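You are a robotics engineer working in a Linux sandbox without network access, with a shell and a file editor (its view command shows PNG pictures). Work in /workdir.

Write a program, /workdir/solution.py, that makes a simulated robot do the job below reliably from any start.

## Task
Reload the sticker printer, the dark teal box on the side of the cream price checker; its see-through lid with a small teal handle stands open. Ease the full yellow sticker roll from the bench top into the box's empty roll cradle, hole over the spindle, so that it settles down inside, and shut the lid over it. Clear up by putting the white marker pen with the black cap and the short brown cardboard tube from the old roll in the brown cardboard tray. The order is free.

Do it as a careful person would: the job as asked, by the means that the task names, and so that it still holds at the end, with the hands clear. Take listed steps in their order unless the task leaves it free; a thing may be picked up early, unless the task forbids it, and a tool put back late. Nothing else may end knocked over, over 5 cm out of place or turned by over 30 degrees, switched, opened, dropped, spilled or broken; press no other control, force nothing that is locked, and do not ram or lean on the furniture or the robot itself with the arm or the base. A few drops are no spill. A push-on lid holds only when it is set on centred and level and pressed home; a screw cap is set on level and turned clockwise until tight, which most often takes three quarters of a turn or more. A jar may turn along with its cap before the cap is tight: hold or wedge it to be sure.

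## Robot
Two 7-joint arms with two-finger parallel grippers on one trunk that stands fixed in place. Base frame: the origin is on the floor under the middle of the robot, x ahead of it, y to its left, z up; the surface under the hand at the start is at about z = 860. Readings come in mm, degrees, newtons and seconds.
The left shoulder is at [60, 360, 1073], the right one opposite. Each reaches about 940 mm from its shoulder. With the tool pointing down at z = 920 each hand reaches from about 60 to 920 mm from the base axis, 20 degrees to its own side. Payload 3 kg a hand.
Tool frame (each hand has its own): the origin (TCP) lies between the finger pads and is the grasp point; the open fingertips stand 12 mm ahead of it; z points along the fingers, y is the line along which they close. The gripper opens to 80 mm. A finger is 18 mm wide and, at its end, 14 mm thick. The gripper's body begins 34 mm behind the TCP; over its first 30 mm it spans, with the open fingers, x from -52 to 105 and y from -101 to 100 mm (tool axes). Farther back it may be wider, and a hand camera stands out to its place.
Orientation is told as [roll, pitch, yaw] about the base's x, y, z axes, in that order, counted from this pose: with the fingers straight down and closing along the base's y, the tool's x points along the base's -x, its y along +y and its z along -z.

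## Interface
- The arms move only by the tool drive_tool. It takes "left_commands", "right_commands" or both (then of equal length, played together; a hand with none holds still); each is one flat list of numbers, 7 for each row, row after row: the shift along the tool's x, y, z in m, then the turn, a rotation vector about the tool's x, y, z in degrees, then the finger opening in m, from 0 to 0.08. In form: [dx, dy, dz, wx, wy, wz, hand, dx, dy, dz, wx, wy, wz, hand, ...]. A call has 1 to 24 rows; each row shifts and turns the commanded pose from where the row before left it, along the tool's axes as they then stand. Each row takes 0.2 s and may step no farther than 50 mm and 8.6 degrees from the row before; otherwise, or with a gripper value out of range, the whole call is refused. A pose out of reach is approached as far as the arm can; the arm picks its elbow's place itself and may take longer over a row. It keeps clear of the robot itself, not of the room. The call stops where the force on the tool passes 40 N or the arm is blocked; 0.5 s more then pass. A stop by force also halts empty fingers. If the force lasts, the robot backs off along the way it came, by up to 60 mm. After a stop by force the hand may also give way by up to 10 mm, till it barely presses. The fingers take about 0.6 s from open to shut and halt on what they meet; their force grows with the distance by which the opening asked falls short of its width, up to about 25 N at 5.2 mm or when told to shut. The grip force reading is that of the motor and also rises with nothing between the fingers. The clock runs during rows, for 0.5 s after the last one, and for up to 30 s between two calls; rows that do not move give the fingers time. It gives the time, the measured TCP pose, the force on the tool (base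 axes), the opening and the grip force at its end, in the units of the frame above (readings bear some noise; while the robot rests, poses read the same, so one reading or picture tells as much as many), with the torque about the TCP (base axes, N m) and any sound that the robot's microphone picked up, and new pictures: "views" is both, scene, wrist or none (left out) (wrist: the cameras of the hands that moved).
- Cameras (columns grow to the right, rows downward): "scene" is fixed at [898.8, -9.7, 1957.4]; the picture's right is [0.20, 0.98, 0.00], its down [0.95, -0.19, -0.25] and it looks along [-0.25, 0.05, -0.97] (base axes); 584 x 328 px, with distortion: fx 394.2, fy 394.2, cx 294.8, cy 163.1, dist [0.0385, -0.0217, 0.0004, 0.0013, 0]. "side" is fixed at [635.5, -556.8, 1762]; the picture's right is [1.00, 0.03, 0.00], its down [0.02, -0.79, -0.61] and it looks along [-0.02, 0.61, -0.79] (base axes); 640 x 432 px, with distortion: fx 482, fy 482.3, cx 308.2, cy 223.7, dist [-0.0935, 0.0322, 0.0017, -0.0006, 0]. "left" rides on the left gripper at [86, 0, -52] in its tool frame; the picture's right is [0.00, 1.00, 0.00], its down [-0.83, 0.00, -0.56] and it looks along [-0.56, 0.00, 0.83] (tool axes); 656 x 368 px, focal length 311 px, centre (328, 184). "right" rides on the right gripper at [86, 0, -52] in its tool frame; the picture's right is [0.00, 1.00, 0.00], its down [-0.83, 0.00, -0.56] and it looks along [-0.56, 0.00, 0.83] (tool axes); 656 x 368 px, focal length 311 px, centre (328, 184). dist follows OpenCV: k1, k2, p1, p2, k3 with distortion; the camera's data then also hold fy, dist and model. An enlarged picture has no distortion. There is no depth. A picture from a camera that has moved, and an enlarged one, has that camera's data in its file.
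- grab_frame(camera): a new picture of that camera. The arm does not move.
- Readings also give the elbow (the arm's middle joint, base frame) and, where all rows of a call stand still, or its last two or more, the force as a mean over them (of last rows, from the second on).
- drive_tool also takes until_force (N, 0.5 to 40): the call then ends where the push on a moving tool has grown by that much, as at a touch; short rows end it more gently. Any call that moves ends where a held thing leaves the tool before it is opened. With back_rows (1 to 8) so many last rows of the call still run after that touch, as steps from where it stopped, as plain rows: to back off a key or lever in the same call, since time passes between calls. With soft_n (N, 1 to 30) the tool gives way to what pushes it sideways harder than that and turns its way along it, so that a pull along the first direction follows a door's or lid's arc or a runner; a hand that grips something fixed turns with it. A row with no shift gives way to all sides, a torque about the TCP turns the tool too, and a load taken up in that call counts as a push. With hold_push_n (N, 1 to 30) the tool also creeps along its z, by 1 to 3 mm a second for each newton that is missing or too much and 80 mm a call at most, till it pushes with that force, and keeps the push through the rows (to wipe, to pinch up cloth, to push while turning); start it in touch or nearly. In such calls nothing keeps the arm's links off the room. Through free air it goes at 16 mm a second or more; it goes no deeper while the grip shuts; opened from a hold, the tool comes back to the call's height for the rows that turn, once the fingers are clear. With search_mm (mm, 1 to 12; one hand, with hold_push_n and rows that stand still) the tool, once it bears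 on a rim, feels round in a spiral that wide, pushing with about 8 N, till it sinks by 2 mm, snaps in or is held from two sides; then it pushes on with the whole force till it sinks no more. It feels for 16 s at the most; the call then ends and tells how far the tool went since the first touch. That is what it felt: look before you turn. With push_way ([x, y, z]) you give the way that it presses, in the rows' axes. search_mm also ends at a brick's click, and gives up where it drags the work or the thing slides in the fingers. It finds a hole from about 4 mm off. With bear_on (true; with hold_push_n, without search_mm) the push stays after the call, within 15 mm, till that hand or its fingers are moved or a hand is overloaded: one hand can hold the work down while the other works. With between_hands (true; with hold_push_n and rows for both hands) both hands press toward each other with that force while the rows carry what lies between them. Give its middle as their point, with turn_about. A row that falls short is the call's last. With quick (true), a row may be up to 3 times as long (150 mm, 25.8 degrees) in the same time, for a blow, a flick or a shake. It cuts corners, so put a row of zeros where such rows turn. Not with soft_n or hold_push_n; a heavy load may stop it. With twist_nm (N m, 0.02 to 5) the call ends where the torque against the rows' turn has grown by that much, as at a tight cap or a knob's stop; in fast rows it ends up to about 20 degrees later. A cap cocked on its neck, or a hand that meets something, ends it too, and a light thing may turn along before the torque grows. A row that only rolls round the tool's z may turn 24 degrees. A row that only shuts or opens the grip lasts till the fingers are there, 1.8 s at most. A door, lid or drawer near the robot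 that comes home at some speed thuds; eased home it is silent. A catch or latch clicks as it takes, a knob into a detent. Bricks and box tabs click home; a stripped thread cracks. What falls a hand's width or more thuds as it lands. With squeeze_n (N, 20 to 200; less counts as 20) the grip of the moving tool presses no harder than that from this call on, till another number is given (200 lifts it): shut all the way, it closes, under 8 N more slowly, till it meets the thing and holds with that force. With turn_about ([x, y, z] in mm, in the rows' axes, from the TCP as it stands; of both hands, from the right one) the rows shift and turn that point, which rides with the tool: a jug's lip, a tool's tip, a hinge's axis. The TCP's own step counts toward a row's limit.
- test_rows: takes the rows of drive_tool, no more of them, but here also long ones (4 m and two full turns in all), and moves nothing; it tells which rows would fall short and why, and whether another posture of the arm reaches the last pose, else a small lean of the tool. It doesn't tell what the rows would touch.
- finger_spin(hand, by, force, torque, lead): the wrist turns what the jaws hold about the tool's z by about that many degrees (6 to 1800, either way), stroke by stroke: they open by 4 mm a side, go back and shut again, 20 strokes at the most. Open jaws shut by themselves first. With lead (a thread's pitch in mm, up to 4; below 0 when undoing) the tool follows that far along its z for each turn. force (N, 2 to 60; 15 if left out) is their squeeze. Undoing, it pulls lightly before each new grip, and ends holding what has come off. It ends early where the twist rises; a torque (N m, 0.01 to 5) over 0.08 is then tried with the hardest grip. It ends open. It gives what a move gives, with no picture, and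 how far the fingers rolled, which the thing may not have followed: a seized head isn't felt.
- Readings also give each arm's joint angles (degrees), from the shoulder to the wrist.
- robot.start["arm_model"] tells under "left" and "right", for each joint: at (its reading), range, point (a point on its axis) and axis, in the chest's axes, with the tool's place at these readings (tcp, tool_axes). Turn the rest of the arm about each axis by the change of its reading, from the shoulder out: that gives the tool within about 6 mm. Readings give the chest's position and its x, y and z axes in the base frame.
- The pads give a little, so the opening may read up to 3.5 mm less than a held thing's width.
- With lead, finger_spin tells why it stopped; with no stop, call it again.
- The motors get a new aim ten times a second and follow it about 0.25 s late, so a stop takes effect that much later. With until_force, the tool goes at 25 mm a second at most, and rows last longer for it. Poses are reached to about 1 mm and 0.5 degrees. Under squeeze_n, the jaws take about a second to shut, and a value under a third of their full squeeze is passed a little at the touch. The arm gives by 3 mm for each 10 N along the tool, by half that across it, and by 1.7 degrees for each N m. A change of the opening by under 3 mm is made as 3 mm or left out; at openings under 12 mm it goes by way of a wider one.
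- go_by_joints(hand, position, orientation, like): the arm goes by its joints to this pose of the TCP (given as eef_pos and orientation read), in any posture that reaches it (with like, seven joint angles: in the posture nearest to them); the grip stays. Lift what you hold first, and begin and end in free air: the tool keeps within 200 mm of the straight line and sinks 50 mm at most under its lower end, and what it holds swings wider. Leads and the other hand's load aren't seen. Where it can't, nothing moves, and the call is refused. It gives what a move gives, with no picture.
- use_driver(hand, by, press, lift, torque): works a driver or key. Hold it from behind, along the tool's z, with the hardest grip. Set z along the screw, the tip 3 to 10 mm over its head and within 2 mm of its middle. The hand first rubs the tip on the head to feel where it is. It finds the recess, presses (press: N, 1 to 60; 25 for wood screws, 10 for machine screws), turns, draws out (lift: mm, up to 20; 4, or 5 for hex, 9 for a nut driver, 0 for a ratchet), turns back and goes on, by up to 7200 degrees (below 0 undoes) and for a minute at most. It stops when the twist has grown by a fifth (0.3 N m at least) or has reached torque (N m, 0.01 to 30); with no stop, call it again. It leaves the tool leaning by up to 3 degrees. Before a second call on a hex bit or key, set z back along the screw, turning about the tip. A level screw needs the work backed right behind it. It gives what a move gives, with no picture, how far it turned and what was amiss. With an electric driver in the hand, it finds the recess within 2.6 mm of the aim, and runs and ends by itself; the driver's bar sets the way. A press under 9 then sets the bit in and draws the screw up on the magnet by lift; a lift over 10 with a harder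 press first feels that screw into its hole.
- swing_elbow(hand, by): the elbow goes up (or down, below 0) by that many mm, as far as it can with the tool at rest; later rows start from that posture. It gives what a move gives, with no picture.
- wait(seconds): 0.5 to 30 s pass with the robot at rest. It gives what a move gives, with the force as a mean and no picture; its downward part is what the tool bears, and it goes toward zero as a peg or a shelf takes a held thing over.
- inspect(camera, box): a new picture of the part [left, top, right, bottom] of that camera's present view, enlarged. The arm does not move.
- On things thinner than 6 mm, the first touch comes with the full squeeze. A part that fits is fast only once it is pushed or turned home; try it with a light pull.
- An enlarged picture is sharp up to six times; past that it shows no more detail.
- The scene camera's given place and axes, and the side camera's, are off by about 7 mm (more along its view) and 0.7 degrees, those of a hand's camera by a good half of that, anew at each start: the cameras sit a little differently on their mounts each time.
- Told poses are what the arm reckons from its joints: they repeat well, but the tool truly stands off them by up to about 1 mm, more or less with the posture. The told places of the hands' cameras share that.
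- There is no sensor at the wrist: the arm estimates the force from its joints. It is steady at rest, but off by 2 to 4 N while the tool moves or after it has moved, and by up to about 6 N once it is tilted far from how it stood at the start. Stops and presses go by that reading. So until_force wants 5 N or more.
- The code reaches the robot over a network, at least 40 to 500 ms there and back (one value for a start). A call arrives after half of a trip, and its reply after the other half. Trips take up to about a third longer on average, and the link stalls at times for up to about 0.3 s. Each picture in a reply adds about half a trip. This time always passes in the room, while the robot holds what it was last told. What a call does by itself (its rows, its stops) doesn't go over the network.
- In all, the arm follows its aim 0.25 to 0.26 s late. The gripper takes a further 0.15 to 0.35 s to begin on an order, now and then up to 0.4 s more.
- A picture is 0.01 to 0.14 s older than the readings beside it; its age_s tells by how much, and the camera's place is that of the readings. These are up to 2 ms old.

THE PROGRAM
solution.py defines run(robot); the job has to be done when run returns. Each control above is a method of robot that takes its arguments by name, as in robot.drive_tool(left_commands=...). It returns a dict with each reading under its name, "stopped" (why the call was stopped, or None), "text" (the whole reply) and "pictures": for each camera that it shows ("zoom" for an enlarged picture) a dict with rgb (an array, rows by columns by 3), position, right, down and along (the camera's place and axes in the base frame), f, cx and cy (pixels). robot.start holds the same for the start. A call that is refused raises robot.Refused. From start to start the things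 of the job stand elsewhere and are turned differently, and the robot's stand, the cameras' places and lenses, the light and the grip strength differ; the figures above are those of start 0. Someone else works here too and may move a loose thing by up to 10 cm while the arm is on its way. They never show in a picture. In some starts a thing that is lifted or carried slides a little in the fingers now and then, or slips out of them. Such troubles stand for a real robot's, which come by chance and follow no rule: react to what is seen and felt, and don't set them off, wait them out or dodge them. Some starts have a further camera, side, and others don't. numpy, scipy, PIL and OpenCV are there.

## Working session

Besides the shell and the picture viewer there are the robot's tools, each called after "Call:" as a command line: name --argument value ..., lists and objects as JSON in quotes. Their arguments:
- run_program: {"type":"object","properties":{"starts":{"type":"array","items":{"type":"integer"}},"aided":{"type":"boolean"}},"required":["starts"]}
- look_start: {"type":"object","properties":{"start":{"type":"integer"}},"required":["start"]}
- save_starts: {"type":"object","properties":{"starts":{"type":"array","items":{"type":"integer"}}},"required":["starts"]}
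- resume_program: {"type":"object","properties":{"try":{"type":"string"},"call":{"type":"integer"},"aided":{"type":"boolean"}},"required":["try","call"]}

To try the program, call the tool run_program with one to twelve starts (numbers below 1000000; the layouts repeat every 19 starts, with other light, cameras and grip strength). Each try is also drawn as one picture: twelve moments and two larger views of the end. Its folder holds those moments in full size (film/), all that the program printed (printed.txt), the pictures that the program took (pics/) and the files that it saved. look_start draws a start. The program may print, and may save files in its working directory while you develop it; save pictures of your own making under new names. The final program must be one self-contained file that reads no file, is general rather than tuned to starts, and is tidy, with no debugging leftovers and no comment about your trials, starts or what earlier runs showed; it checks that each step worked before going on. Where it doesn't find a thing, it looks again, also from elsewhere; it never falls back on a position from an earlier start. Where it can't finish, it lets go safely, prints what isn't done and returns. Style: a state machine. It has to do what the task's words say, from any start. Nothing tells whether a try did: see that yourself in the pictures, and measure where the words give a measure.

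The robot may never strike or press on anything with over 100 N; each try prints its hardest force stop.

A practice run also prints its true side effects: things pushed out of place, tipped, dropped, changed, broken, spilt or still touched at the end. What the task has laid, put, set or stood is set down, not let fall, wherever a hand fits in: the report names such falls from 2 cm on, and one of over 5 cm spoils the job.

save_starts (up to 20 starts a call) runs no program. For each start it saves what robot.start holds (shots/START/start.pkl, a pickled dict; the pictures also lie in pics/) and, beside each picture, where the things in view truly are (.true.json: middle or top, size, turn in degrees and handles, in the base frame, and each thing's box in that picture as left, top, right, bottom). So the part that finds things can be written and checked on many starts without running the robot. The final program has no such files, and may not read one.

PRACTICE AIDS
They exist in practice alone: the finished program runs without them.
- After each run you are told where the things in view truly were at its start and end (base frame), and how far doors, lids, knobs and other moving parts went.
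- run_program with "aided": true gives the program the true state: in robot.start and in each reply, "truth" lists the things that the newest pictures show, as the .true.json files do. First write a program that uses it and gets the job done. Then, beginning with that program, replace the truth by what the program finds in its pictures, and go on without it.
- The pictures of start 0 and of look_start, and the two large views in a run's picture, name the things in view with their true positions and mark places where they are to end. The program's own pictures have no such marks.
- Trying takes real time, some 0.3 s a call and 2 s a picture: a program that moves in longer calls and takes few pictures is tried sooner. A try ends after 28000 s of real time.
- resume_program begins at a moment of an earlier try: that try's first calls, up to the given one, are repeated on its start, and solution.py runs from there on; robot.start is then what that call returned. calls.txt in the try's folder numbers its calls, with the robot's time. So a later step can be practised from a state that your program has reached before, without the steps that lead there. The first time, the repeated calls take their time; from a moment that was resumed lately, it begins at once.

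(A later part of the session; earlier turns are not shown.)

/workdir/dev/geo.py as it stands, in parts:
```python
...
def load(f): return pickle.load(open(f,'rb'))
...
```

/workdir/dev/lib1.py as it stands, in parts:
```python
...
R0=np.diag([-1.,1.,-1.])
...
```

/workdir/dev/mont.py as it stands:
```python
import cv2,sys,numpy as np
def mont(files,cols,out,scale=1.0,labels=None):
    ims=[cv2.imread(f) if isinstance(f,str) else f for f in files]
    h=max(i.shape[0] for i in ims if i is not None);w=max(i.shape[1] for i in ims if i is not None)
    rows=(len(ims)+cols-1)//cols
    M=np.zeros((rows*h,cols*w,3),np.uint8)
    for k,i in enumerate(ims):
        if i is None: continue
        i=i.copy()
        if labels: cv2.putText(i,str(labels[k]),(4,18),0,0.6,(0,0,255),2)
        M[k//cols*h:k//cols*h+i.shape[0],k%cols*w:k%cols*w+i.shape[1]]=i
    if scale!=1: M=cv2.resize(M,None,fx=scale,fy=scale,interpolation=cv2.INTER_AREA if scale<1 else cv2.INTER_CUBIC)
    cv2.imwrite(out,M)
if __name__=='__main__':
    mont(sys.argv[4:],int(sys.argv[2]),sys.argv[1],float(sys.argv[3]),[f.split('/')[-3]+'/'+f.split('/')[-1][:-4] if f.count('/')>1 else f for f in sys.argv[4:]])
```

View /workdir/dev/m1.png

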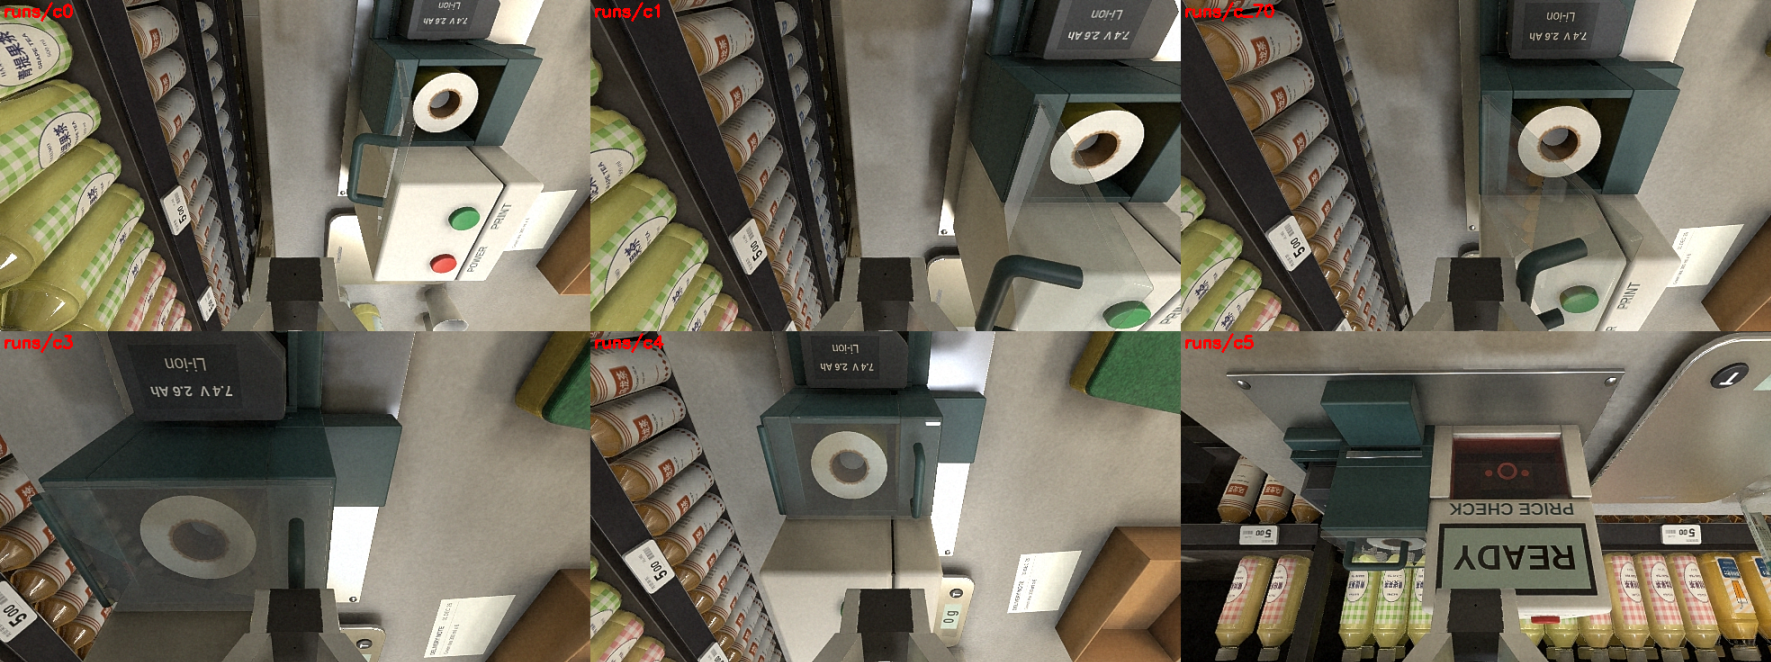

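```bash
cd /workdir
python3 - <<'E'
import pickle,numpy as np,cv2,sys
sys.path.insert(0,'dev')
from mont import mont
ims=[];lab=[]
for i in range(19):
    s=pickle.load(open(f'shots/{i}/start.pkl','rb'))
    print(i,[(c,s['pictures'][c]['f'],s['pictures'][c]['cx'],s['pictures'][c]['cy'],s['pictures'][c]['rgb'].shape[:2],'dist' in s['pictures'][c]) for c in('left','right')]) if i<4 or s['pictures']['left']['f']!=310.8 else 0
    ims.append(s['pictures']['left']['rgb'][...,::-1].copy());lab.append(i)
mont(ims,4,'dev/m1.png',0.7,lab)
E
```

```text
0 [('left', 310.8, 328.0, 184.0, (368, 656), False), ('right', 310.8, 328.0, 184.0, (368, 656), False)]
1 [('left', 310.8, 328.0, 184.0, (368, 656), False), ('right', 310.8, 328.0, 184.0, (368, 656), False)]
2 [('left', 310.8, 328.0, 184.0, (368, 656), False), ('right', 310.8, 328.0, 184.0, (368, 656), False)]
3 [('left', 310.8, 328.0, 184.0, (368, 656), False), ('right', 310.8, 328.0, 184.0, (368, 656), False)]
```

View /workdir/dev/m1.png

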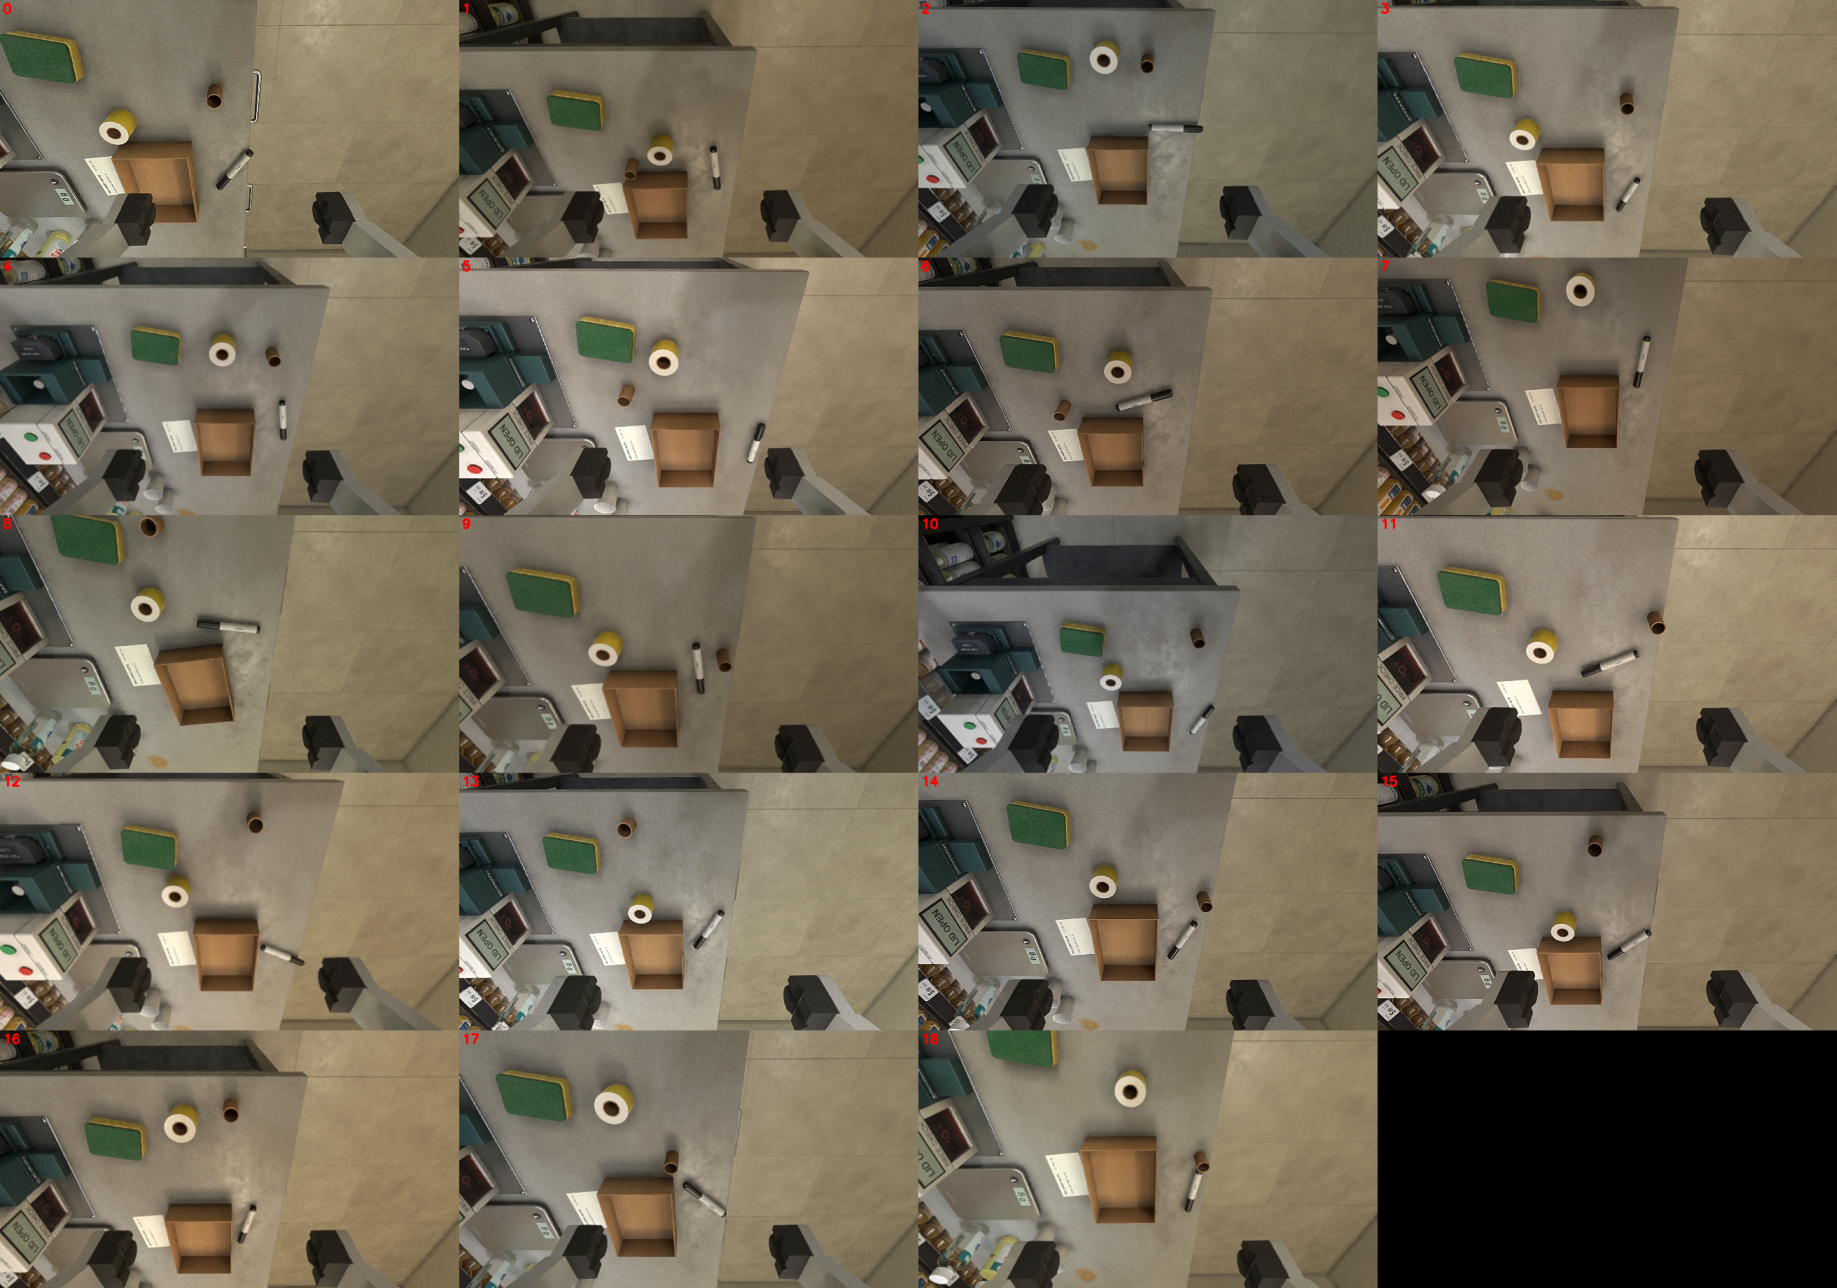

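```bash
cd /workdir; cat > dev/lib2.py <<'E'
import numpy as np, cv2, pickle
from scipy.spatial.transform import Rotation as Rot
R0=np.diag([-1.,1.,-1.])
def rpy2R(o): return Rot.from_euler('xyz',o,degrees=True).as_matrix()@R0
def ats(a,t,s): return Rot.from_euler('ZYZ',[a,-t,s],degrees=True).as_matrix()@R0
class Bot:
    def __init__(s,robot,init=None):
        s.r=robot; s.last=robot.start; s.T={}; s.note(robot.start)
        s.q={h:np.array(list(s.last[h+'_eef_pos'])+[0,0,0],float) for h in('left','right')}
        for h in (init or {}): s.q[h][3:]=init[h]
        s.g={h:min(80,s.last[h+'_finger_gap']) for h in('left','right')}
    def note(s,r):
        T=r.get('truth') or []
        for t in (T['things'] if isinstance(T,dict) else T): s.T[t['name']]=t
    def rows(s,h,q1,step=45,astep=8):
        q0=s.q[h]; d=q1-q0
        n=int(max(1,np.ceil(np.linalg.norm(d[:3])/step),np.ceil(np.hypot(abs(d[3])+abs(d[5]),d[4])/astep)))
        P,R=q0[:3],ats(*q0[3:]); rows=[]
        for i in range(1,n+1):
            q=q0+d*i/n; Rn=ats(*q[3:])
            rows.append(list(R.T@(q[:3]-P)/1000)+list(Rot.from_matrix(R.T@Rn).as_rotvec(degrees=True))+[s.g[h]/1000]); P,R=q[:3],Rn
        return rows
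    def test(s,h,p,o):
        rows=s.rows(h,np.array(list(p)+list(o),float))
        return s.r.test_rows(**{h+'_commands':[float(x) for r in rows[:24] for x in r]})
    def go(s,h,p=None,o=None,g=None,step=45,astep=8,extra=0,**kw):
        q1=s.q[h].copy()
        if p is not None: q1[:3]=p
        if o is not None: q1[3:]=o
        if g is not None: s.g[h]=g
        rows=s.rows(h,q1,step,astep)+[[0]*6+[s.g[h]/1000]]*extra
        for k in range(0,len(rows),24):
            s.last=s.r.drive_tool(**{h+'_commands':[float(x) for r in rows[k:k+24] for x in r]},**kw)
            if s.last['stopped']: break
        s.q[h]=q1.copy()
        if s.last['stopped']: s.q[h][:3]=s.last[h+'_eef_pos']
        s.show(h,q1)
        return s.last
    def grip(s,h,g,**kw):
        s.g[h]=g
        s.last=s.r.drive_tool(**{h+'_commands':[0,0,0,0,0,0,g/1000]},**kw); s.show(h,s.q[h])
    def show(s,h,q1):
        L=s.last
        e=np.linalg.norm(Rot.from_matrix(rpy2R(L[h+'_orientation']).T@ats(*q1[3:])).as_rotvec(degrees=True))
        extra={k:v for k,v in L.items() if not k.startswith(('left','right','chest','stopped ')) and k not in('text','truth','pictures','time_s') and v}
        print(h[0],np.round(q1).astype(int).tolist(),'err',np.round(L[h+'_eef_pos']-q1[:3],1).tolist(),round(e,1),'F',L[h+'_contact_force'],'gap',L[h+'_finger_gap'],L[h+'_gripper_force'],'J',np.round(L[h+'_joint angles']).astype(int).tolist(),'t',L['time_s'],extra or '')
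    def snap(s,cam,name,box=None):
        r=s.r.grab_frame(camera=cam) if box is None else s.r.inspect(camera=cam,box=box)
        pic=dict(list(r['pictures'].values())[0]); s.note(r)
        pic['truth']=dict(s.T); pic['hand']=cam
        if cam in s.q: pic.update(tcp=np.array(s.last[cam+'_eef_pos']),R=rpy2R(s.last[cam+'_orientation']),gap=s.last[cam+'_finger_gap'])
        pickle.dump(pic,open(name+'.pkl','wb'))
        return r
E
cat dev/lib2.py > solution.py; cat >> solution.py <<'E'
def run(robot):
    b=Bot(robot)
    b.snap('scene','sc')
    C=lambda n:np.array(b.T[n].get('centre',b.T[n].get('top')),float)
    b.go('right',[450,-330,1250])
    b.go('left',[600,130,1200]); b.snap('left','L0')
    b.go('left',[600,130,1200],[0,0,-180])
    b.go('left',[620,130,1200],[0,34,-180]); b.snap('left','L1')
    b.go('left',[860,150,1150],[-10,40,-180]); b.snap('left','L2')
    for n,k in(('marker pen','pen'),('empty roll core','tube')):
        c=C(n); az=np.degrees(np.arctan2(c[1]-360,c[0]-60))*0.7; u=np.array([np.cos(np.radians(az)),np.sin(np.radians(az)),0])
        p=c-u*60; p[2]=1000
        b.go('left',p,[az,35,-180]); b.snap('left','L'+k+'1')
        p=c-u*35; p[2]=955
        b.go('left',p,[az,35,-180]); b.snap('left','L'+k+'2')
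        b.go('left',p+[0,0,50])
    b.go('left',[420,450,1250],[0,0,-180])
    b.go('right',[560,-150,1200]); b.snap('right','R0')
    b.go('right',[560,-150,1200],[0,0,180])
    b.go('right',[620,-120,1180],[0,34,180]); b.snap('right','R1')
    S=C('sticker roll bay')
    b.go('right',[S[0]-30,S[1]+20,1090],[-33,45,180]); b.snap('right','Rb1')
    b.go('right',[S[0]-20,S[1]+13,1010],[-33,45,180]); b.snap('right','Rb2')
    b.go('right',[S[0]-30,S[1]+120,1050],[-10,45,180])
    c=C('sticker roll'); az=np.degrees(np.arctan2(c[1]+360,c[0]-60)); u=np.array([np.cos(np.radians(az)),np.sin(np.radians(az)),0])
    p=c-u*40; p[2]=1020
    b.go('right',p,[az,45,180]); b.snap('right','Rr1')
    p=c-u*10; p[2]=950
    b.go('right',p,[az,45,180]); b.snap('right','Rr2')
    r=b.test('right',[1000,200,950],[az,45,180])
    b.last=None
    open('test.txt','w').write(repr({k:v for k,v in r.items() if k not in('truth',)})+repr(b.test('right',c+[0,0,30],[az,45,180])))
    print('.'*1500)
E
```

```text
(no output)
```

Call:
run_program --starts '[1,2,9,10,12,18]' --aided true

```text
start 1: the program ran to its end; ended at 49 s after 36 calls; force stops 0; side effects: none; picture: runs/006_start1/film.png
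truly, at the start (base frame, mm): sticker roll middle [755.0, 167.0, 882.0], turned 139.0 degrees; sticker roll bay top [717.0, -224.0, 905.0], turned 180.0 degrees; sticker roll lid middle [717.0, -288.0, 1013.0], turned to 105.0 degrees (shut 0.0, open 105.0); marker pen middle [830.0, 292.0, 869.0], turned 8.0 degrees; cardboard delivery tray middle [950.0, 150.0, 887.0], turned 180.0 degrees; empty roll core middle [811.0, 95.0, 882.0], turned -51.0 degrees; print button middle [787.0, -217.0, 1011.0], slid to -0.0 (shut 0.0, open 3.0); battery pack middle [654.0, -220.0, 897.0], turned 180.0 degrees; sponge middle [660.0, 10.0, 876.0]; power button middle [843.0, -217.0, 1011.0], slid to -0.0 (shut 0.0, open 3.0); bottle cap middle [541.0, -606.0, 1272.0], turned -166.0 degrees; green tea bottle middle [541.0, -606.0, 1203.0], turned -166.0 degrees; green tea price tag middle [700.0, -542.0, 1105.0], turned 180.0 degrees; green tea price tag middle [310.0, -543.0, 1331.0], turned 180.0 degrees; bottle cap middle [605.0, -612.0, 1272.0], turned 165.0 degrees; green tea bottle middle [605.0, -612.0, 1203.0], turned 165.0 degrees
truly, at the end (base frame, mm): sticker roll middle [755.0, 167.0, 882.0], turned 139.0 degrees; sticker roll bay top [717.0, -224.0, 905.0], turned 180.0 degrees; sticker roll lid middle [717.0, -288.0, 1013.0], turned to 105.0 degrees (shut 0.0, open 105.0); marker pen middle [830.0, 292.0, 869.0], turned 8.0 degrees; cardboard delivery tray middle [950.0, 150.0, 887.0], turned 180.0 degrees; empty roll core middle [811.0, 95.0, 882.0], turned -51.0 degrees; sponge middle [660.0, 10.0, 876.0]; spares drawer middle [807.0, 218.0, 734.0], slid to 0.0 (shut 0.0, open 330.0); delivery card middle [950.0, 20.0, 860.0], turned -174.0 degrees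; kitchen scale tare button middle [945.0, -104.0, 879.0], slid to -0.0 (shut 0.0, open 2.0); print button middle [787.0, -217.0, 1011.0], slid to -0.0 (shut 0.0, open 3.0); power button middle [843.0, -217.0, 1011.0], slid to -0.0 (shut 0.0, open 3.0); battery pack middle [654.0, -220.0, 897.0], turned 180.0 degrees; kitchen scale middle [1000.0, -190.0, 869.0], turned 180.0 degrees
truly, parts that move: sticker roll lid turns from 0 (shut) to 105 (open) degrees: 105 at the start, 105 to 105 on the way, 105 at the end; print button slides from 0 (shut) to 3 (open) mm: -0 at the start, -0 to -0 on the way, -0 at the end; power button slides from 0 (shut) to 3 (open) mm: -0 at the start, -0 to -0 on the way, -0 at the end; spares drawer slides from 0 (shut) to 330 (open) mm: 0 at the start, 0 to 0 on the way, 0 at the end; kitchen scale tare button slides from 0 (shut) to 2 (open) mm: -0 at the start, -0 to -0 on the way, -0 at the end
 0.0 F [0.0, 1.1, 0.5] gap 80.1 0.1 J [14, -4, 9, 104, 1, 80, 22] t 31.1 
r [560, -150, 1200, 0, 0, 180] err [-0.2, 0.0, -0.5] 0.3 F [-0.9, -0.2, 2.9] gap 80.1 0.1 J [18, -4, 5, 104, 0, 80, -157] t 37.5 
r [620, -120, 1180, 0, 34, 180] err [-0.9, 0.5, 0.3] 0.2 F [-0.4, 0.3, -0.2] gap 80.1 0.1 J [17, -7, 8, 121, -22, 36, -140] t 39.3 
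r [687, -204, 1090, -33, 45, 180] err [0.1, 0.5, 0.3] 0.2 F [-0.7, 1.5, -0.6] gap 80.1 0.1 J [12, 7, 8, 116, -58, 43, -88] t 41.4 
r [697, -211, 1010, -33, 45, 180] err [0.1, 0.0, -0.2] 0.3 F [-1.5, 1.8, 0.7] gap 80.1 0.0 J [12, 14, 6, 117, -68, 38, -77] t 42.8 
r [687, -104, 1050, -10, 45, 180] err [-0.2, -0.1, 0.0] 0.4 F [-0.3, 0.7, -0.3] gap 80.1 0.0 J [13, 13, 10, 115, -66, 28, -93] t 44.5 
r [723, 143, 1020, 37, 45, 180] err [-0.3, 0.1, -1.0] 0.3 F [-2.5, 0.3, -1.8] gap 80.1 0.1 J [11, 45, 32, 82, -53, 17, -146] t 46.6 
r [747, 161, 950, 37, 45, 180] err [-0.9, -0.2, 0.3] 0.3 F [-2.3, 0.9, -2.3] gap 80.1 0.0 J [16, 57, 28, 71, -55, 16, -147] t 48.1 
............................................................................................................................................................................................................................................................................................................................................................................................................................................................................................................................................................................................................................................................................................................................................................................................................................................................................................................................................................................................................................................................................................................................................................................................................................................................................................................................................................................................................................................................................................................................................................

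start 2: the program ran to its end; ended at 42 s after 36 calls; force stops 0; side effects: none; picture: runs/006_start2/film.png
truly, at the start (base frame, mm): sticker roll middle [581.0, 139.0, 882.0], turned -155.0 degrees; sticker roll bay top [667.0, -224.0, 905.0], turned 180.0 degrees; sticker roll lid middle [667.0, -288.0, 1013.0], turned to 105.0 degrees (shut 0.0, open 105.0); marker pen middle [761.0, 293.0, 869.0], turned 89.0 degrees; cardboard delivery tray middle [900.0, 150.0, 887.0], turned 180.0 degrees; empty roll core middle [593.0, 222.0, 882.0], turned -19.0 degrees; print button middle [737.0, -217.0, 1011.0], slid to -0.0 (shut 0.0, open 3.0); power button middle [793.0, -217.0, 1011.0], slid to -0.0 (shut 0.0, open 3.0); battery pack middle [604.0, -220.0, 897.0], turned 180.0 degrees; green tea price tag middle [650.0, -542.0, 1105.0], turned 180.0 degrees; green tea bottle middle [491.0, -606.0, 1203.0], turned -166.0 degrees; green tea bottle middle [555.0, -612.0, 1203.0], turned 165.0 degrees; green tea bottle middle [619.0, -609.0, 1203.0], turned -172.0 degrees; green tea bottle middle [683.0, -606.0, 1203.0], turned 148.0 degrees; green tea bottle middle [521.0, -608.0, 1425.0], turned -171.0 degrees; green tea bottle middle [582.0, -609.0, 1425.0], turned -168.0 degrees
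truly, at the end (base frame, mm): sticker roll middle [633.0, 177.0, 882.0], turned -159.0 degrees; sticker roll bay top [667.0, -224.0, 905.0], turned 180.0 degrees; sticker roll lid middle [667.0, -288.0, 1013.0], turned to 105.0 degrees (shut 0.0, open 105.0); marker pen middle [761.0, 293.0, 869.0], turned 89.0 degrees; cardboard delivery tray middle [900.0, 150.0, 887.0], turned 180.0 degrees; empty roll core middle [593.0, 222.0, 882.0], turned -19.0 degrees; sponge middle [610.0, 10.0, 876.0]; spares drawer middle [757.0, 218.0, 734.0], slid to 0.0 (shut 0.0, open 330.0); delivery card middle [900.0, 20.0, 860.0], turned -174.0 degrees; battery pack middle [604.0, -220.0, 897.0], turned 180.0 degrees; print button middle [737.0, -217.0, 1011.0], slid to -0.0 (shut 0.0, open 3.0); kitchen scale tare button middle [895.0, -104.0, 879.0], slid to -0.0 (shut 0.0, open 2.0); power button middle [793.0, -217.0, 1011.0], slid to -0.0 (shut 0.0, open 3.0)
truly, parts that move: sticker roll lid turns from 0 (shut) to 105 (open) degrees: 105 at the start, 105 to 105 on the way, 105 at the end; print button slides from 0 (shut) to 3 (open) mm: -0 at the start, -0 to -0 on the way, -0 at the end; power button slides from 0 (shut) to 3 (open) mm: -0 at the start, -0 to -0 on the way, -0 at the end; spares drawer slides from 0 (shut) to 330 (open) mm: 0 at the start, 0 to 0 on the way, 0 at the end; kitchen scale tare button slides from 0 (shut) to 2 (open) mm: -0 at the start, -0 to -0 on the way, -0 at the end
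.9, -0.4] 0.1 F [2.4, 1.1, -0.8] gap 80.0 0.0 J [11, -4, 12, 104, 1, 80, 22] t 27.1 
r [560, -150, 1200, 0, 0, 180] err [0.3, 0.2, -0.1] 0.2 F [2.2, 0.4, -0.2] gap 80.0 0.2 J [15, -4, 7, 104, 1, 80, -158] t 32.5 
r [620, -120, 1180, 0, 34, 180] err [-0.3, 0.1, 0.3] 0.1 F [3.0, -0.3, -0.2] gap 80.0 0.0 J [14, -7, 11, 121, -21, 36, -141] t 34.2 
r [637, -204, 1090, -33, 45, 180] err [0.3, 0.7, 0.0] 0.2 F [1.0, -0.8, 1.0] gap 80.0 0.0 J [7, -1, 14, 125, -58, 42, -85] t 35.9 
r [647, -211, 1010, -33, 45, 180] err [-0.3, 0.4, 0.0] 0.3 F [0.6, -0.1, 0.9] gap 80.0 0.0 J [7, 7, 12, 126, -70, 38, -73] t 37.1 
r [637, -104, 1050, -10, 45, 180] err [-0.7, 0.7, -0.3] 0.3 F [2.0, -0.2, 0.4] gap 80.0 0.0 J [9, 6, 16, 124, -69, 28, -88] t 38.5 
r [552, 111, 1020, 44, 45, 180] err [-0.3, 0.6, 0.1] 0.1 F [2.7, 0.4, 0.9] gap 80.0 0.2 J [10, 20, 28, 117, -70, 2, -122] t 40.5 
r [574, 132, 950, 44, 45, 180] err [-0.1, 0.8, 0.4] 0.2 F [1.9, 0.2, 1.0] gap 80.0 0.1 J [21, 32, 16, 105, -92, 0, -100] t 41.7 
.........................................................................................................................................................................................................................................................................................................................................................................................................................................................................................................................................................................................................................................................................................................................................................................................................................................................................................................................................................................................................................................................................................................................................................................................................................................................................................................................................................................................................................................................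...................................................................................................

start 9: the program ran to its end; ended at 44 s after 36 calls; force stops 0; side effects: none; picture: runs/006_start9/film.png
truly, at the start (base frame, mm): sticker roll middle [719.0, -9.0, 882.0], turned -88.0 degrees; sticker roll bay top [668.0, -324.0, 905.0], turned -180.0 degrees; sticker roll lid middle [667.0, -388.0, 1013.0], turned to 105.0 degrees (shut 0.0, open 105.0); marker pen middle [786.0, 171.0, 869.0], turned 7.0 degrees; cardboard delivery tray middle [900.0, 50.0, 887.0], turned -180.0 degrees; empty roll core middle [747.0, 221.0, 882.0], turned 10.0 degrees; print button middle [737.0, -317.0, 1011.0], slid to -0.0 (shut 0.0, open 3.0); green tea price tag middle [650.0, -642.0, 1105.0], turned -180.0 degrees; power button middle [793.0, -317.0, 1011.0], slid to -0.0 (shut 0.0, open 3.0); battery pack middle [605.0, -320.0, 897.0], turned -180.0 degrees; bottle cap middle [491.0, -706.0, 1272.0], turned -166.0 degrees; bottle cap middle [555.0, -712.0, 1272.0], turned 165.0 degrees; green tea bottle middle [491.0, -706.0, 1203.0], turned -166.0 degrees; green tea bottle middle [555.0, -712.0, 1203.0], turned 165.0 degrees; bottle cap middle [619.0, -709.0, 1272.0], turned -172.0 degrees; green tea bottle middle [619.0, -709.0, 1203.0], turned -172.0 degrees
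truly, at the end (base frame, mm): sticker roll middle [719.0, -9.0, 882.0], turned -88.0 degrees; sticker roll bay top [668.0, -324.0, 905.0], turned -180.0 degrees; sticker roll lid middle [667.0, -388.0, 1013.0], turned to 105.0 degrees (shut 0.0, open 105.0); marker pen middle [786.0, 171.0, 869.0], turned 7.0 degrees; cardboard delivery tray middle [900.0, 50.0, 887.0], turned -180.0 degrees; empty roll core middle [747.0, 221.0, 882.0], turned 10.0 degrees; sponge middle [610.0, -90.0, 876.0]; delivery card middle [900.0, -80.0, 860.0], turned -174.0 degrees; spares drawer middle [757.0, 118.0, 734.0], slid to 0.0 (shut 0.0, open 330.0); kitchen scale tare button middle [895.0, -204.0, 879.0], slid to -0.0 (shut 0.0, open 2.0); print button middle [737.0, -317.0, 1011.0], slid to -0.0 (shut 0.0, open 3.0); power button middle [793.0, -317.0, 1011.0], slid to -0.0 (shut 0.0, open 3.0); battery pack middle [605.0, -320.0, 897.0], turned -180.0 degrees; kitchen scale middle [950.0, -290.0, 869.0], turned 180.0 degrees; paper tasting cup middle [1090.0, -180.0, 893.0], turned -180.0 degrees
truly, parts that move: sticker roll lid turns from 0 (shut) to 105 (open) degrees: 105 at the start, 105 to 105 on the way, 105 at the end; print button slides from 0 (shut) to 3 (open) mm: -0 at the start, -0 to -0 on the way, -0 at the end; power button slides from 0 (shut) to 3 (open) mm: -0 at the start, -0 to -0 on the way, -0 at the end; spares drawer slides from 0 (shut) to 330 (open) mm: 0 at the start, 0 to 0 on the way, 0 at the end; kitchen scale tare button slides from 0 (shut) to 2 (open) mm: -0 at the start, -0 to -0 on the way, -0 at the end
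 0.0 F [-1.4, 0.6, -1.3] gap 79.9 0.1 J [8, -4, 14, 104, 1, 80, 22] t 26.2 
r [560, -150, 1200, 0, 0, 180] err [0.2, -0.2, 0.5] 0.3 F [-0.6, 0.0, 0.5] gap 79.9 0.0 J [13, -4, 9, 104, 1, 80, -158] t 32.6 
r [620, -120, 1180, 0, 34, 180] err [0.3, 0.4, -0.1] 0.1 F [-3.0, -0.6, -1.7] gap 79.9 0.0 J [12, -7, 13, 121, -21, 36, -141] t 34.3 
r [638, -304, 1090, -33, 45, 180] err [0.4, -0.5, -0.4] 0.2 F [-4.6, 1.0, -0.7] gap 79.9 0.1 J [-3, -5, 11, 132, -60, 32, -91] t 36.6 
r [648, -311, 1010, -33, 45, 180] err [0.1, 0.0, 0.1] 0.3 F [-1.2, 0.6, 1.1] gap 79.9 0.0 J [-4, 4, 10, 131, -76, 28, -76] t 37.9 
r [638, -204, 1050, -10, 45, 180] err [-0.1, 0.2, 0.0] 0.3 F [-2.9, 1.1, -1.0] gap 79.9 0.0 J [-1, 0, 14, 131, -72, 17, -92] t 39.5 
r [684, -28, 1020, 28, 45, 180] err [-0.6, 0.7, 0.2] 0.3 F [-3.7, -1.5, 0.1] gap 79.9 0.1 J [-3, 24, 26, 113, -62, 3, -129] t 41.2 
r [710, -14, 950, 28, 45, 180] err [0.0, 0.4, 0.6] 0.2 F [-2.8, 0.3, -2.2] gap 79.9 0.0 J [9, 35, 13, 102, -77, -1, -114] t 42.7 
.........................................................................................................................................................................................................................................................................................................................................................................................................................................................................................................................................................................................................................................................................................................................................................................................................................................................................................................................................................................................................................................................................................................................................................................................................................................................................................................................................................................................................................................................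...................................................................................................

start 10: the program ran to its end; ended at 55 s after 36 calls; force stops 0; side effects: none; picture: runs/006_start10/film.png
truly, at the start (base frame, mm): sticker roll middle [768.0, 16.0, 882.0], turned -151.0 degrees; sticker roll bay top [718.0, -274.0, 905.0], turned -180.0 degrees; sticker roll lid middle [717.0, -338.0, 1013.0], turned to 105.0 degrees (shut 0.0, open 105.0); marker pen middle [961.0, 272.0, 869.0], turned 160.0 degrees; cardboard delivery tray middle [950.0, 100.0, 887.0], turned -180.0 degrees; empty roll core middle [652.0, 218.0, 882.0], turned 54.0 degrees; print button middle [787.0, -267.0, 1011.0], slid to -0.0 (shut 0.0, open 3.0); battery pack middle [655.0, -270.0, 897.0], turned -180.0 degrees; power button middle [843.0, -267.0, 1011.0], slid to -0.0 (shut 0.0, open 3.0); green tea price tag middle [700.0, -592.0, 1105.0], turned -180.0 degrees; green tea bottle middle [541.0, -656.0, 1203.0], turned -166.0 degrees; bottle cap middle [541.0, -656.0, 1272.0], turned -166.0 degrees; green tea bottle middle [605.0, -662.0, 1203.0], turned 165.0 degrees; bottle cap middle [605.0, -662.0, 1272.0], turned 165.0 degrees; green tea bottle middle [669.0, -659.0, 1203.0], turned -172.0 degrees; bottle cap middle [669.0, -659.0, 1272.0], turned -172.0 degrees
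truly, at the end (base frame, mm): sticker roll middle [765.0, -34.0, 882.0], turned -151.0 degrees; sticker roll bay top [718.0, -274.0, 905.0], turned -180.0 degrees; sticker roll lid middle [717.0, -338.0, 1013.0], turned to 105.0 degrees (shut 0.0, open 105.0); marker pen middle [961.0, 272.0, 869.0], turned 160.0 degrees; cardboard delivery tray middle [950.0, 100.0, 887.0], turned -180.0 degrees; empty roll core middle [652.0, 218.0, 882.0], turned 54.0 degrees; sponge middle [660.0, -40.0, 876.0]; delivery card middle [950.0, -30.0, 860.0], turned -174.0 degrees; kitchen scale tare button middle [945.0, -154.0, 879.0], slid to -0.0 (shut 0.0, open 2.0); spares drawer middle [807.0, 168.0, 734.0], slid to 0.0 (shut 0.0, open 330.0); print button middle [787.0, -267.0, 1011.0], slid to -0.0 (shut 0.0, open 3.0); power button middle [843.0, -267.0, 1011.0], slid to -0.0 (shut 0.0, open 3.0); battery pack middle [655.0, -270.0, 897.0], turned -180.0 degrees; kitchen scale middle [1000.0, -240.0, 869.0], turned 180.0 degrees; paper tasting cup middle [1140.0, -130.0, 893.0], turned -180.0 degrees
truly, parts that move: sticker roll lid turns from 0 (shut) to 105 (open) degrees: 105 at the start, 105 to 105 on the way, 105 at the end; print button slides from 0 (shut) to 3 (open) mm: -0 at the start, -0 to -0 on the way, -0 at the end; power button slides from 0 (shut) to 3 (open) mm: -0 at the start, -0 to -0 on the way, -0 at the end; spares drawer slides from 0 (shut) to 330 (open) mm: 0 at the start, 0 to 0 on the way, 0 at the end; stationery drawer slides from 0 (shut) to 330 (open) mm: 0 at the start, 0 to 0 on the way, 0 at the end; kitchen scale tare button slides from 0 (shut) to 2 (open) mm: -0 at the start, -0 to -0 on the way, -0 at the end
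.4, 0.8] 0.1 F [-0.8, 0.0, 1.9] gap 80.1 0.1 J [9, -4, 13, 104, 1, 80, 22] t 32.6 
r [560, -150, 1200, 0, 0, 180] err [-0.6, -0.5, -0.4] 0.2 F [-1.1, -0.6, 1.6] gap 80.1 0.0 J [14, -4, 8, 104, 1, 80, -158] t 39.4 
r [620, -120, 1180, 0, 34, 180] err [-0.2, 0.0, 0.4] 0.3 F [-1.4, -0.3, -0.1] gap 80.1 0.1 J [13, -7, 12, 121, -21, 36, -141] t 41.3 
r [688, -254, 1090, -33, 45, 180] err [-0.3, -0.2, 0.3] 0.4 F [-2.1, 0.6, 0.8] gap 80.1 0.2 J [5, 4, 9, 120, -60, 37, -90] t 43.7 
r [698, -261, 1010, -33, 45, 180] err [-0.3, 0.2, 0.3] 0.3 F [0.0, -0.6, 0.4] gap 80.1 0.0 J [5, 12, 7, 120, -71, 33, -78] t 45.5 
r [688, -154, 1050, -10, 45, 180] err [-0.3, 0.3, 0.1] 0.2 F [-0.5, 0.9, 0.4] gap 80.1 0.0 J [7, 10, 12, 119, -68, 23, -94] t 48.3 
r [733, -3, 1020, 28, 45, 180] err [-0.2, 0.4, -0.3] 0.1 F [-1.6, 0.9, 2.3] gap 80.1 0.0 J [0, 32, 27, 101, -57, 8, -137] t 51.1 
r [759, 11, 950, 28, 45, 180] err [0.2, -1.2, 1.1] 0.1 F [-2.0, 1.9, 0.9] gap 80.1 0.1 J [7, 43, 19, 92, -63, 5, -131] t 53.6 
.........................................................................................................................................................................................................................................................................................................................................................................................................................................................................................................................................................................................................................................................................................................................................................................................................................................................................................................................................................................................................................................................................................................................................................................................................................................................................................................................................................................................................................................................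...................................................................................................

start 12: the program ran to its end; ended at 40 s after 36 calls; force stops 0; side effects: none; picture: runs/006_start12/film.png
truly, at the start (base frame, mm): sticker roll middle [701.0, 48.0, 882.0], turned 98.0 degrees; sticker roll bay top [668.0, -224.0, 905.0], turned -180.0 degrees; sticker roll lid middle [667.0, -288.0, 1013.0], turned to 105.0 degrees (shut 0.0, open 105.0); marker pen middle [914.0, 302.0, 869.0], turned 62.0 degrees; cardboard delivery tray middle [900.0, 150.0, 887.0], turned -180.0 degrees; empty roll core middle [561.0, 201.0, 882.0], turned 30.0 degrees; print button middle [737.0, -217.0, 1011.0], slid to -0.0 (shut 0.0, open 3.0); battery pack middle [605.0, -220.0, 897.0], turned -180.0 degrees; green tea bottle middle [491.0, -606.0, 1203.0], turned -166.0 degrees; bottle cap middle [491.0, -606.0, 1272.0], turned -166.0 degrees; green tea price tag middle [650.0, -542.0, 1105.0], turned -180.0 degrees; sponge middle [610.0, 10.0, 876.0]; green tea bottle middle [555.0, -612.0, 1203.0], turned 165.0 degrees; bottle cap middle [555.0, -612.0, 1272.0], turned 165.0 degrees; power button middle [793.0, -217.0, 1011.0], slid to -0.0 (shut 0.0, open 3.0); green tea bottle middle [619.0, -609.0, 1203.0], turned -172.0 degrees
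truly, at the end (base frame, mm): sticker roll middle [701.0, 48.0, 882.0], turned 98.0 degrees; sticker roll bay top [668.0, -224.0, 905.0], turned -180.0 degrees; sticker roll lid middle [667.0, -288.0, 1013.0], turned to 105.0 degrees (shut 0.0, open 105.0); marker pen middle [914.0, 302.0, 869.0], turned 62.0 degrees; cardboard delivery tray middle [900.0, 150.0, 887.0], turned -180.0 degrees; empty roll core middle [561.0, 201.0, 882.0], turned 30.0 degrees; sponge middle [610.0, 10.0, 876.0]; delivery card middle [900.0, 20.0, 860.0], turned -174.0 degrees; kitchen scale tare button middle [895.0, -104.0, 879.0], slid to -0.0 (shut 0.0, open 2.0); print button middle [737.0, -217.0, 1011.0], slid to -0.0 (shut 0.0, open 3.0); battery pack middle [605.0, -220.0, 897.0], turned -180.0 degrees; power button middle [793.0, -217.0, 1011.0], slid to -0.0 (shut 0.0, open 3.0); spares drawer middle [757.0, 218.0, 734.0], slid to 0.0 (shut 0.0, open 330.0); kitchen scale middle [950.0, -190.0, 869.0], turned 180.0 degrees; paper tasting cup middle [1090.0, -80.0, 893.0], turned -180.0 degrees
truly, parts that move: sticker roll lid turns from 0 (shut) to 105 (open) degrees: 105 at the start, 105 to 105 on the way, 105 at the end; print button slides from 0 (shut) to 3 (open) mm: -0 at the start, -0 to -0 on the way, -0 at the end; power button slides from 0 (shut) to 3 (open) mm: -0 at the start, -0 to -0 on the way, -0 at the end; spares drawer slides from 0 (shut) to 330 (open) mm: 0 at the start, 0 to 0 on the way, 0 at the end; kitchen scale tare button slides from 0 (shut) to 2 (open) mm: -0 at the start, -0 to -0 on the way, -0 at the end
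0.1 F [-2.6, -1.0, -2.6] gap 80.0 0.2 J [10, -4, 12, 104, 1, 80, 22] t 24.6 
r [560, -150, 1200, 0, 0, 180] err [-0.3, 0.1, -0.4] 0.3 F [-1.9, -1.2, -2.3] gap 80.0 0.0 J [15, -4, 7, 104, 1, 80, -158] t 30.6 
r [620, -120, 1180, 0, 34, 180] err [0.1, 0.1, 0.3] 0.2 F [-3.1, 0.3, -3.7] gap 80.0 0.0 J [14, -7, 11, 121, -22, 36, -141] t 32.5 
r [638, -204, 1090, -33, 45, 180] err [-0.2, 0.4, 0.7] 0.4 F [-0.9, 3.1, -4.8] gap 80.0 0.0 J [7, -1, 14, 125, -59, 42, -85] t 34.3 
r [648, -211, 1010, -33, 45, 180] err [-0.2, 1.3, 0.4] 0.4 F [-2.0, 1.7, -2.9] gap 80.0 0.1 J [7, 8, 12, 126, -70, 38, -73] t 35.3 
r [638, -104, 1050, -10, 45, 180] err [-0.6, 0.9, -0.2] 0.3 F [-2.1, 0.8, -4.7] gap 80.0 0.0 J [9, 6, 16, 124, -69, 28, -88] t 36.6 
r [667, 27, 1020, 32, 45, 180] err [-0.3, 0.6, 0.2] 0.2 F [-1.4, -2.1, -3.2] gap 80.0 0.0 J [2, 26, 27, 110, -62, 4, -130] t 38.3 
r [693, 43, 950, 32, 45, 180] err [-0.3, 0.2, 0.6] 0.1 F [-2.8, 0.2, -2.2] gap 80.0 0.1 J [12, 36, 15, 100, -74, 1, -117] t 39.4 
.........................................................................................................................................................................................................................................................................................................................................................................................................................................................................................................................................................................................................................................................................................................................................................................................................................................................................................................................................................................................................................................................................................................................................................................................................................................................................................................................................................................................................................................................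...................................................................................................

start 18: the program ran to its end; ended at 42 s after 36 calls; force stops 0; side effects: none; picture: runs/006_start18/film.png
truly, at the start (base frame, mm): sticker roll middle [686.0, 178.0, 882.0], turned -128.0 degrees; sticker roll bay top [667.0, -224.0, 905.0], turned 180.0 degrees; sticker roll lid middle [667.0, -288.0, 1013.0], turned to 105.0 degrees (shut 0.0, open 105.0); marker pen middle [944.0, 317.0, 869.0], turned -6.0 degrees; cardboard delivery tray middle [900.0, 150.0, 887.0], turned 180.0 degrees; empty roll core middle [844.0, 323.0, 882.0], turned 19.0 degrees; print button middle [737.0, -217.0, 1011.0], slid to -0.0 (shut 0.0, open 3.0); battery pack middle [604.0, -220.0, 897.0], turned 180.0 degrees; power button middle [793.0, -217.0, 1011.0], slid to -0.0 (shut 0.0, open 3.0); sponge middle [610.0, 10.0, 876.0]; green tea price tag middle [650.0, -542.0, 1105.0], turned 180.0 degrees; green tea bottle middle [491.0, -606.0, 1203.0], turned -166.0 degrees; green tea bottle middle [555.0, -612.0, 1203.0], turned 165.0 degrees; bottle cap middle [491.0, -606.0, 1272.0], turned -166.0 degrees; green tea bottle middle [619.0, -609.0, 1203.0], turned -172.0 degrees; bottle cap middle [555.0, -612.0, 1272.0], turned 165.0 degrees
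truly, at the end (base frame, mm): sticker roll middle [686.0, 178.0, 882.0], turned -128.0 degrees; sticker roll bay top [667.0, -224.0, 905.0], turned 180.0 degrees; sticker roll lid middle [667.0, -288.0, 1013.0], turned to 105.0 degrees (shut 0.0, open 105.0); marker pen middle [944.0, 317.0, 869.0], turned -6.0 degrees; cardboard delivery tray middle [900.0, 150.0, 887.0], turned 180.0 degrees; empty roll core middle [844.0, 323.0, 882.0], turned 19.0 degrees; sponge middle [610.0, 10.0, 876.0]; spares drawer middle [757.0, 218.0, 734.0], slid to 0.0 (shut 0.0, open 330.0); delivery card middle [900.0, 20.0, 860.0], turned -174.0 degrees; kitchen scale tare button middle [895.0, -104.0, 879.0], slid to -0.0 (shut 0.0, open 2.0); print button middle [737.0, -217.0, 1011.0], slid to -0.0 (shut 0.0, open 3.0); battery pack middle [604.0, -220.0, 897.0], turned 180.0 degrees; power button middle [793.0, -217.0, 1011.0], slid to -0.0 (shut 0.0, open 3.0)
truly, parts that move: sticker roll lid turns from 0 (shut) to 105 (open) degrees: 105 at the start, 105 to 105 on the way, 105 at the end; print button slides from 0 (shut) to 3 (open) mm: -0 at the start, -0 to -0 on the way, -0 at the end; power button slides from 0 (shut) to 3 (open) mm: -0 at the start, -0 to -0 on the way, -0 at the end; spares drawer slides from 0 (shut) to 330 (open) mm: 0 at the start, 0 to 0 on the way, 0 at the end; kitchen scale tare button slides from 0 (shut) to 2 (open) mm: -0 at the start, -0 to -0 on the way, -0 at the end
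 0.4] 0.2 F [-1.1, 0.5, 1.0] gap 79.9 0.1 J [14, -4, 8, 104, 1, 80, 22] t 26.1 
r [560, -150, 1200, 0, 0, 180] err [0.5, 1.0, -0.6] 0.2 F [0.6, -0.6, -0.3] gap 79.9 0.1 J [18, -4, 4, 104, 0, 80, -157] t 32.2 
r [620, -120, 1180, 0, 34, 180] err [0.1, 0.3, 0.2] 0.3 F [0.5, 0.4, -1.1] gap 79.9 0.0 J [17, -7, 8, 121, -22, 37, -140] t 33.8 
r [637, -204, 1090, -33, 45, 180] err [0.0, 0.0, 0.6] 0.4 F [0.4, 0.0, -1.4] gap 79.9 0.0 J [10, -1, 11, 125, -58, 42, -85] t 35.7 
r [647, -211, 1010, -33, 45, 180] err [-0.5, 0.6, 0.6] 0.4 F [0.8, 0.8, -1.0] gap 79.9 0.0 J [10, 7, 10, 126, -70, 38, -73] t 36.8 
r [637, -104, 1050, -10, 45, 180] err [-0.1, 0.7, 0.0] 0.1 F [1.1, 1.7, -2.5] gap 79.9 0.2 J [12, 6, 14, 124, -68, 27, -89] t 38.1 
r [656, 152, 1020, 41, 45, 180] err [-0.1, 0.8, -0.2] 0.3 F [-0.8, 1.1, -1.5] gap 79.9 0.0 J [10, 38, 32, 95, -58, 12, -139] t 40.1 
r [678, 171, 950, 41, 45, 180] err [-0.5, 0.6, 0.5] 0.2 F [-0.3, 1.0, -0.4] gap 79.9 0.0 J [17, 48, 25, 85, -63, 10, -135] t 41.3 
.........................................................................................................................................................................................................................................................................................................................................................................................................................................................................................................................................................................................................................................................................................................................................................................................................................................................................................................................................................................................................................................................................................................................................................................................................................................................................................................................................................................................................................................................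...................................................................................................
```

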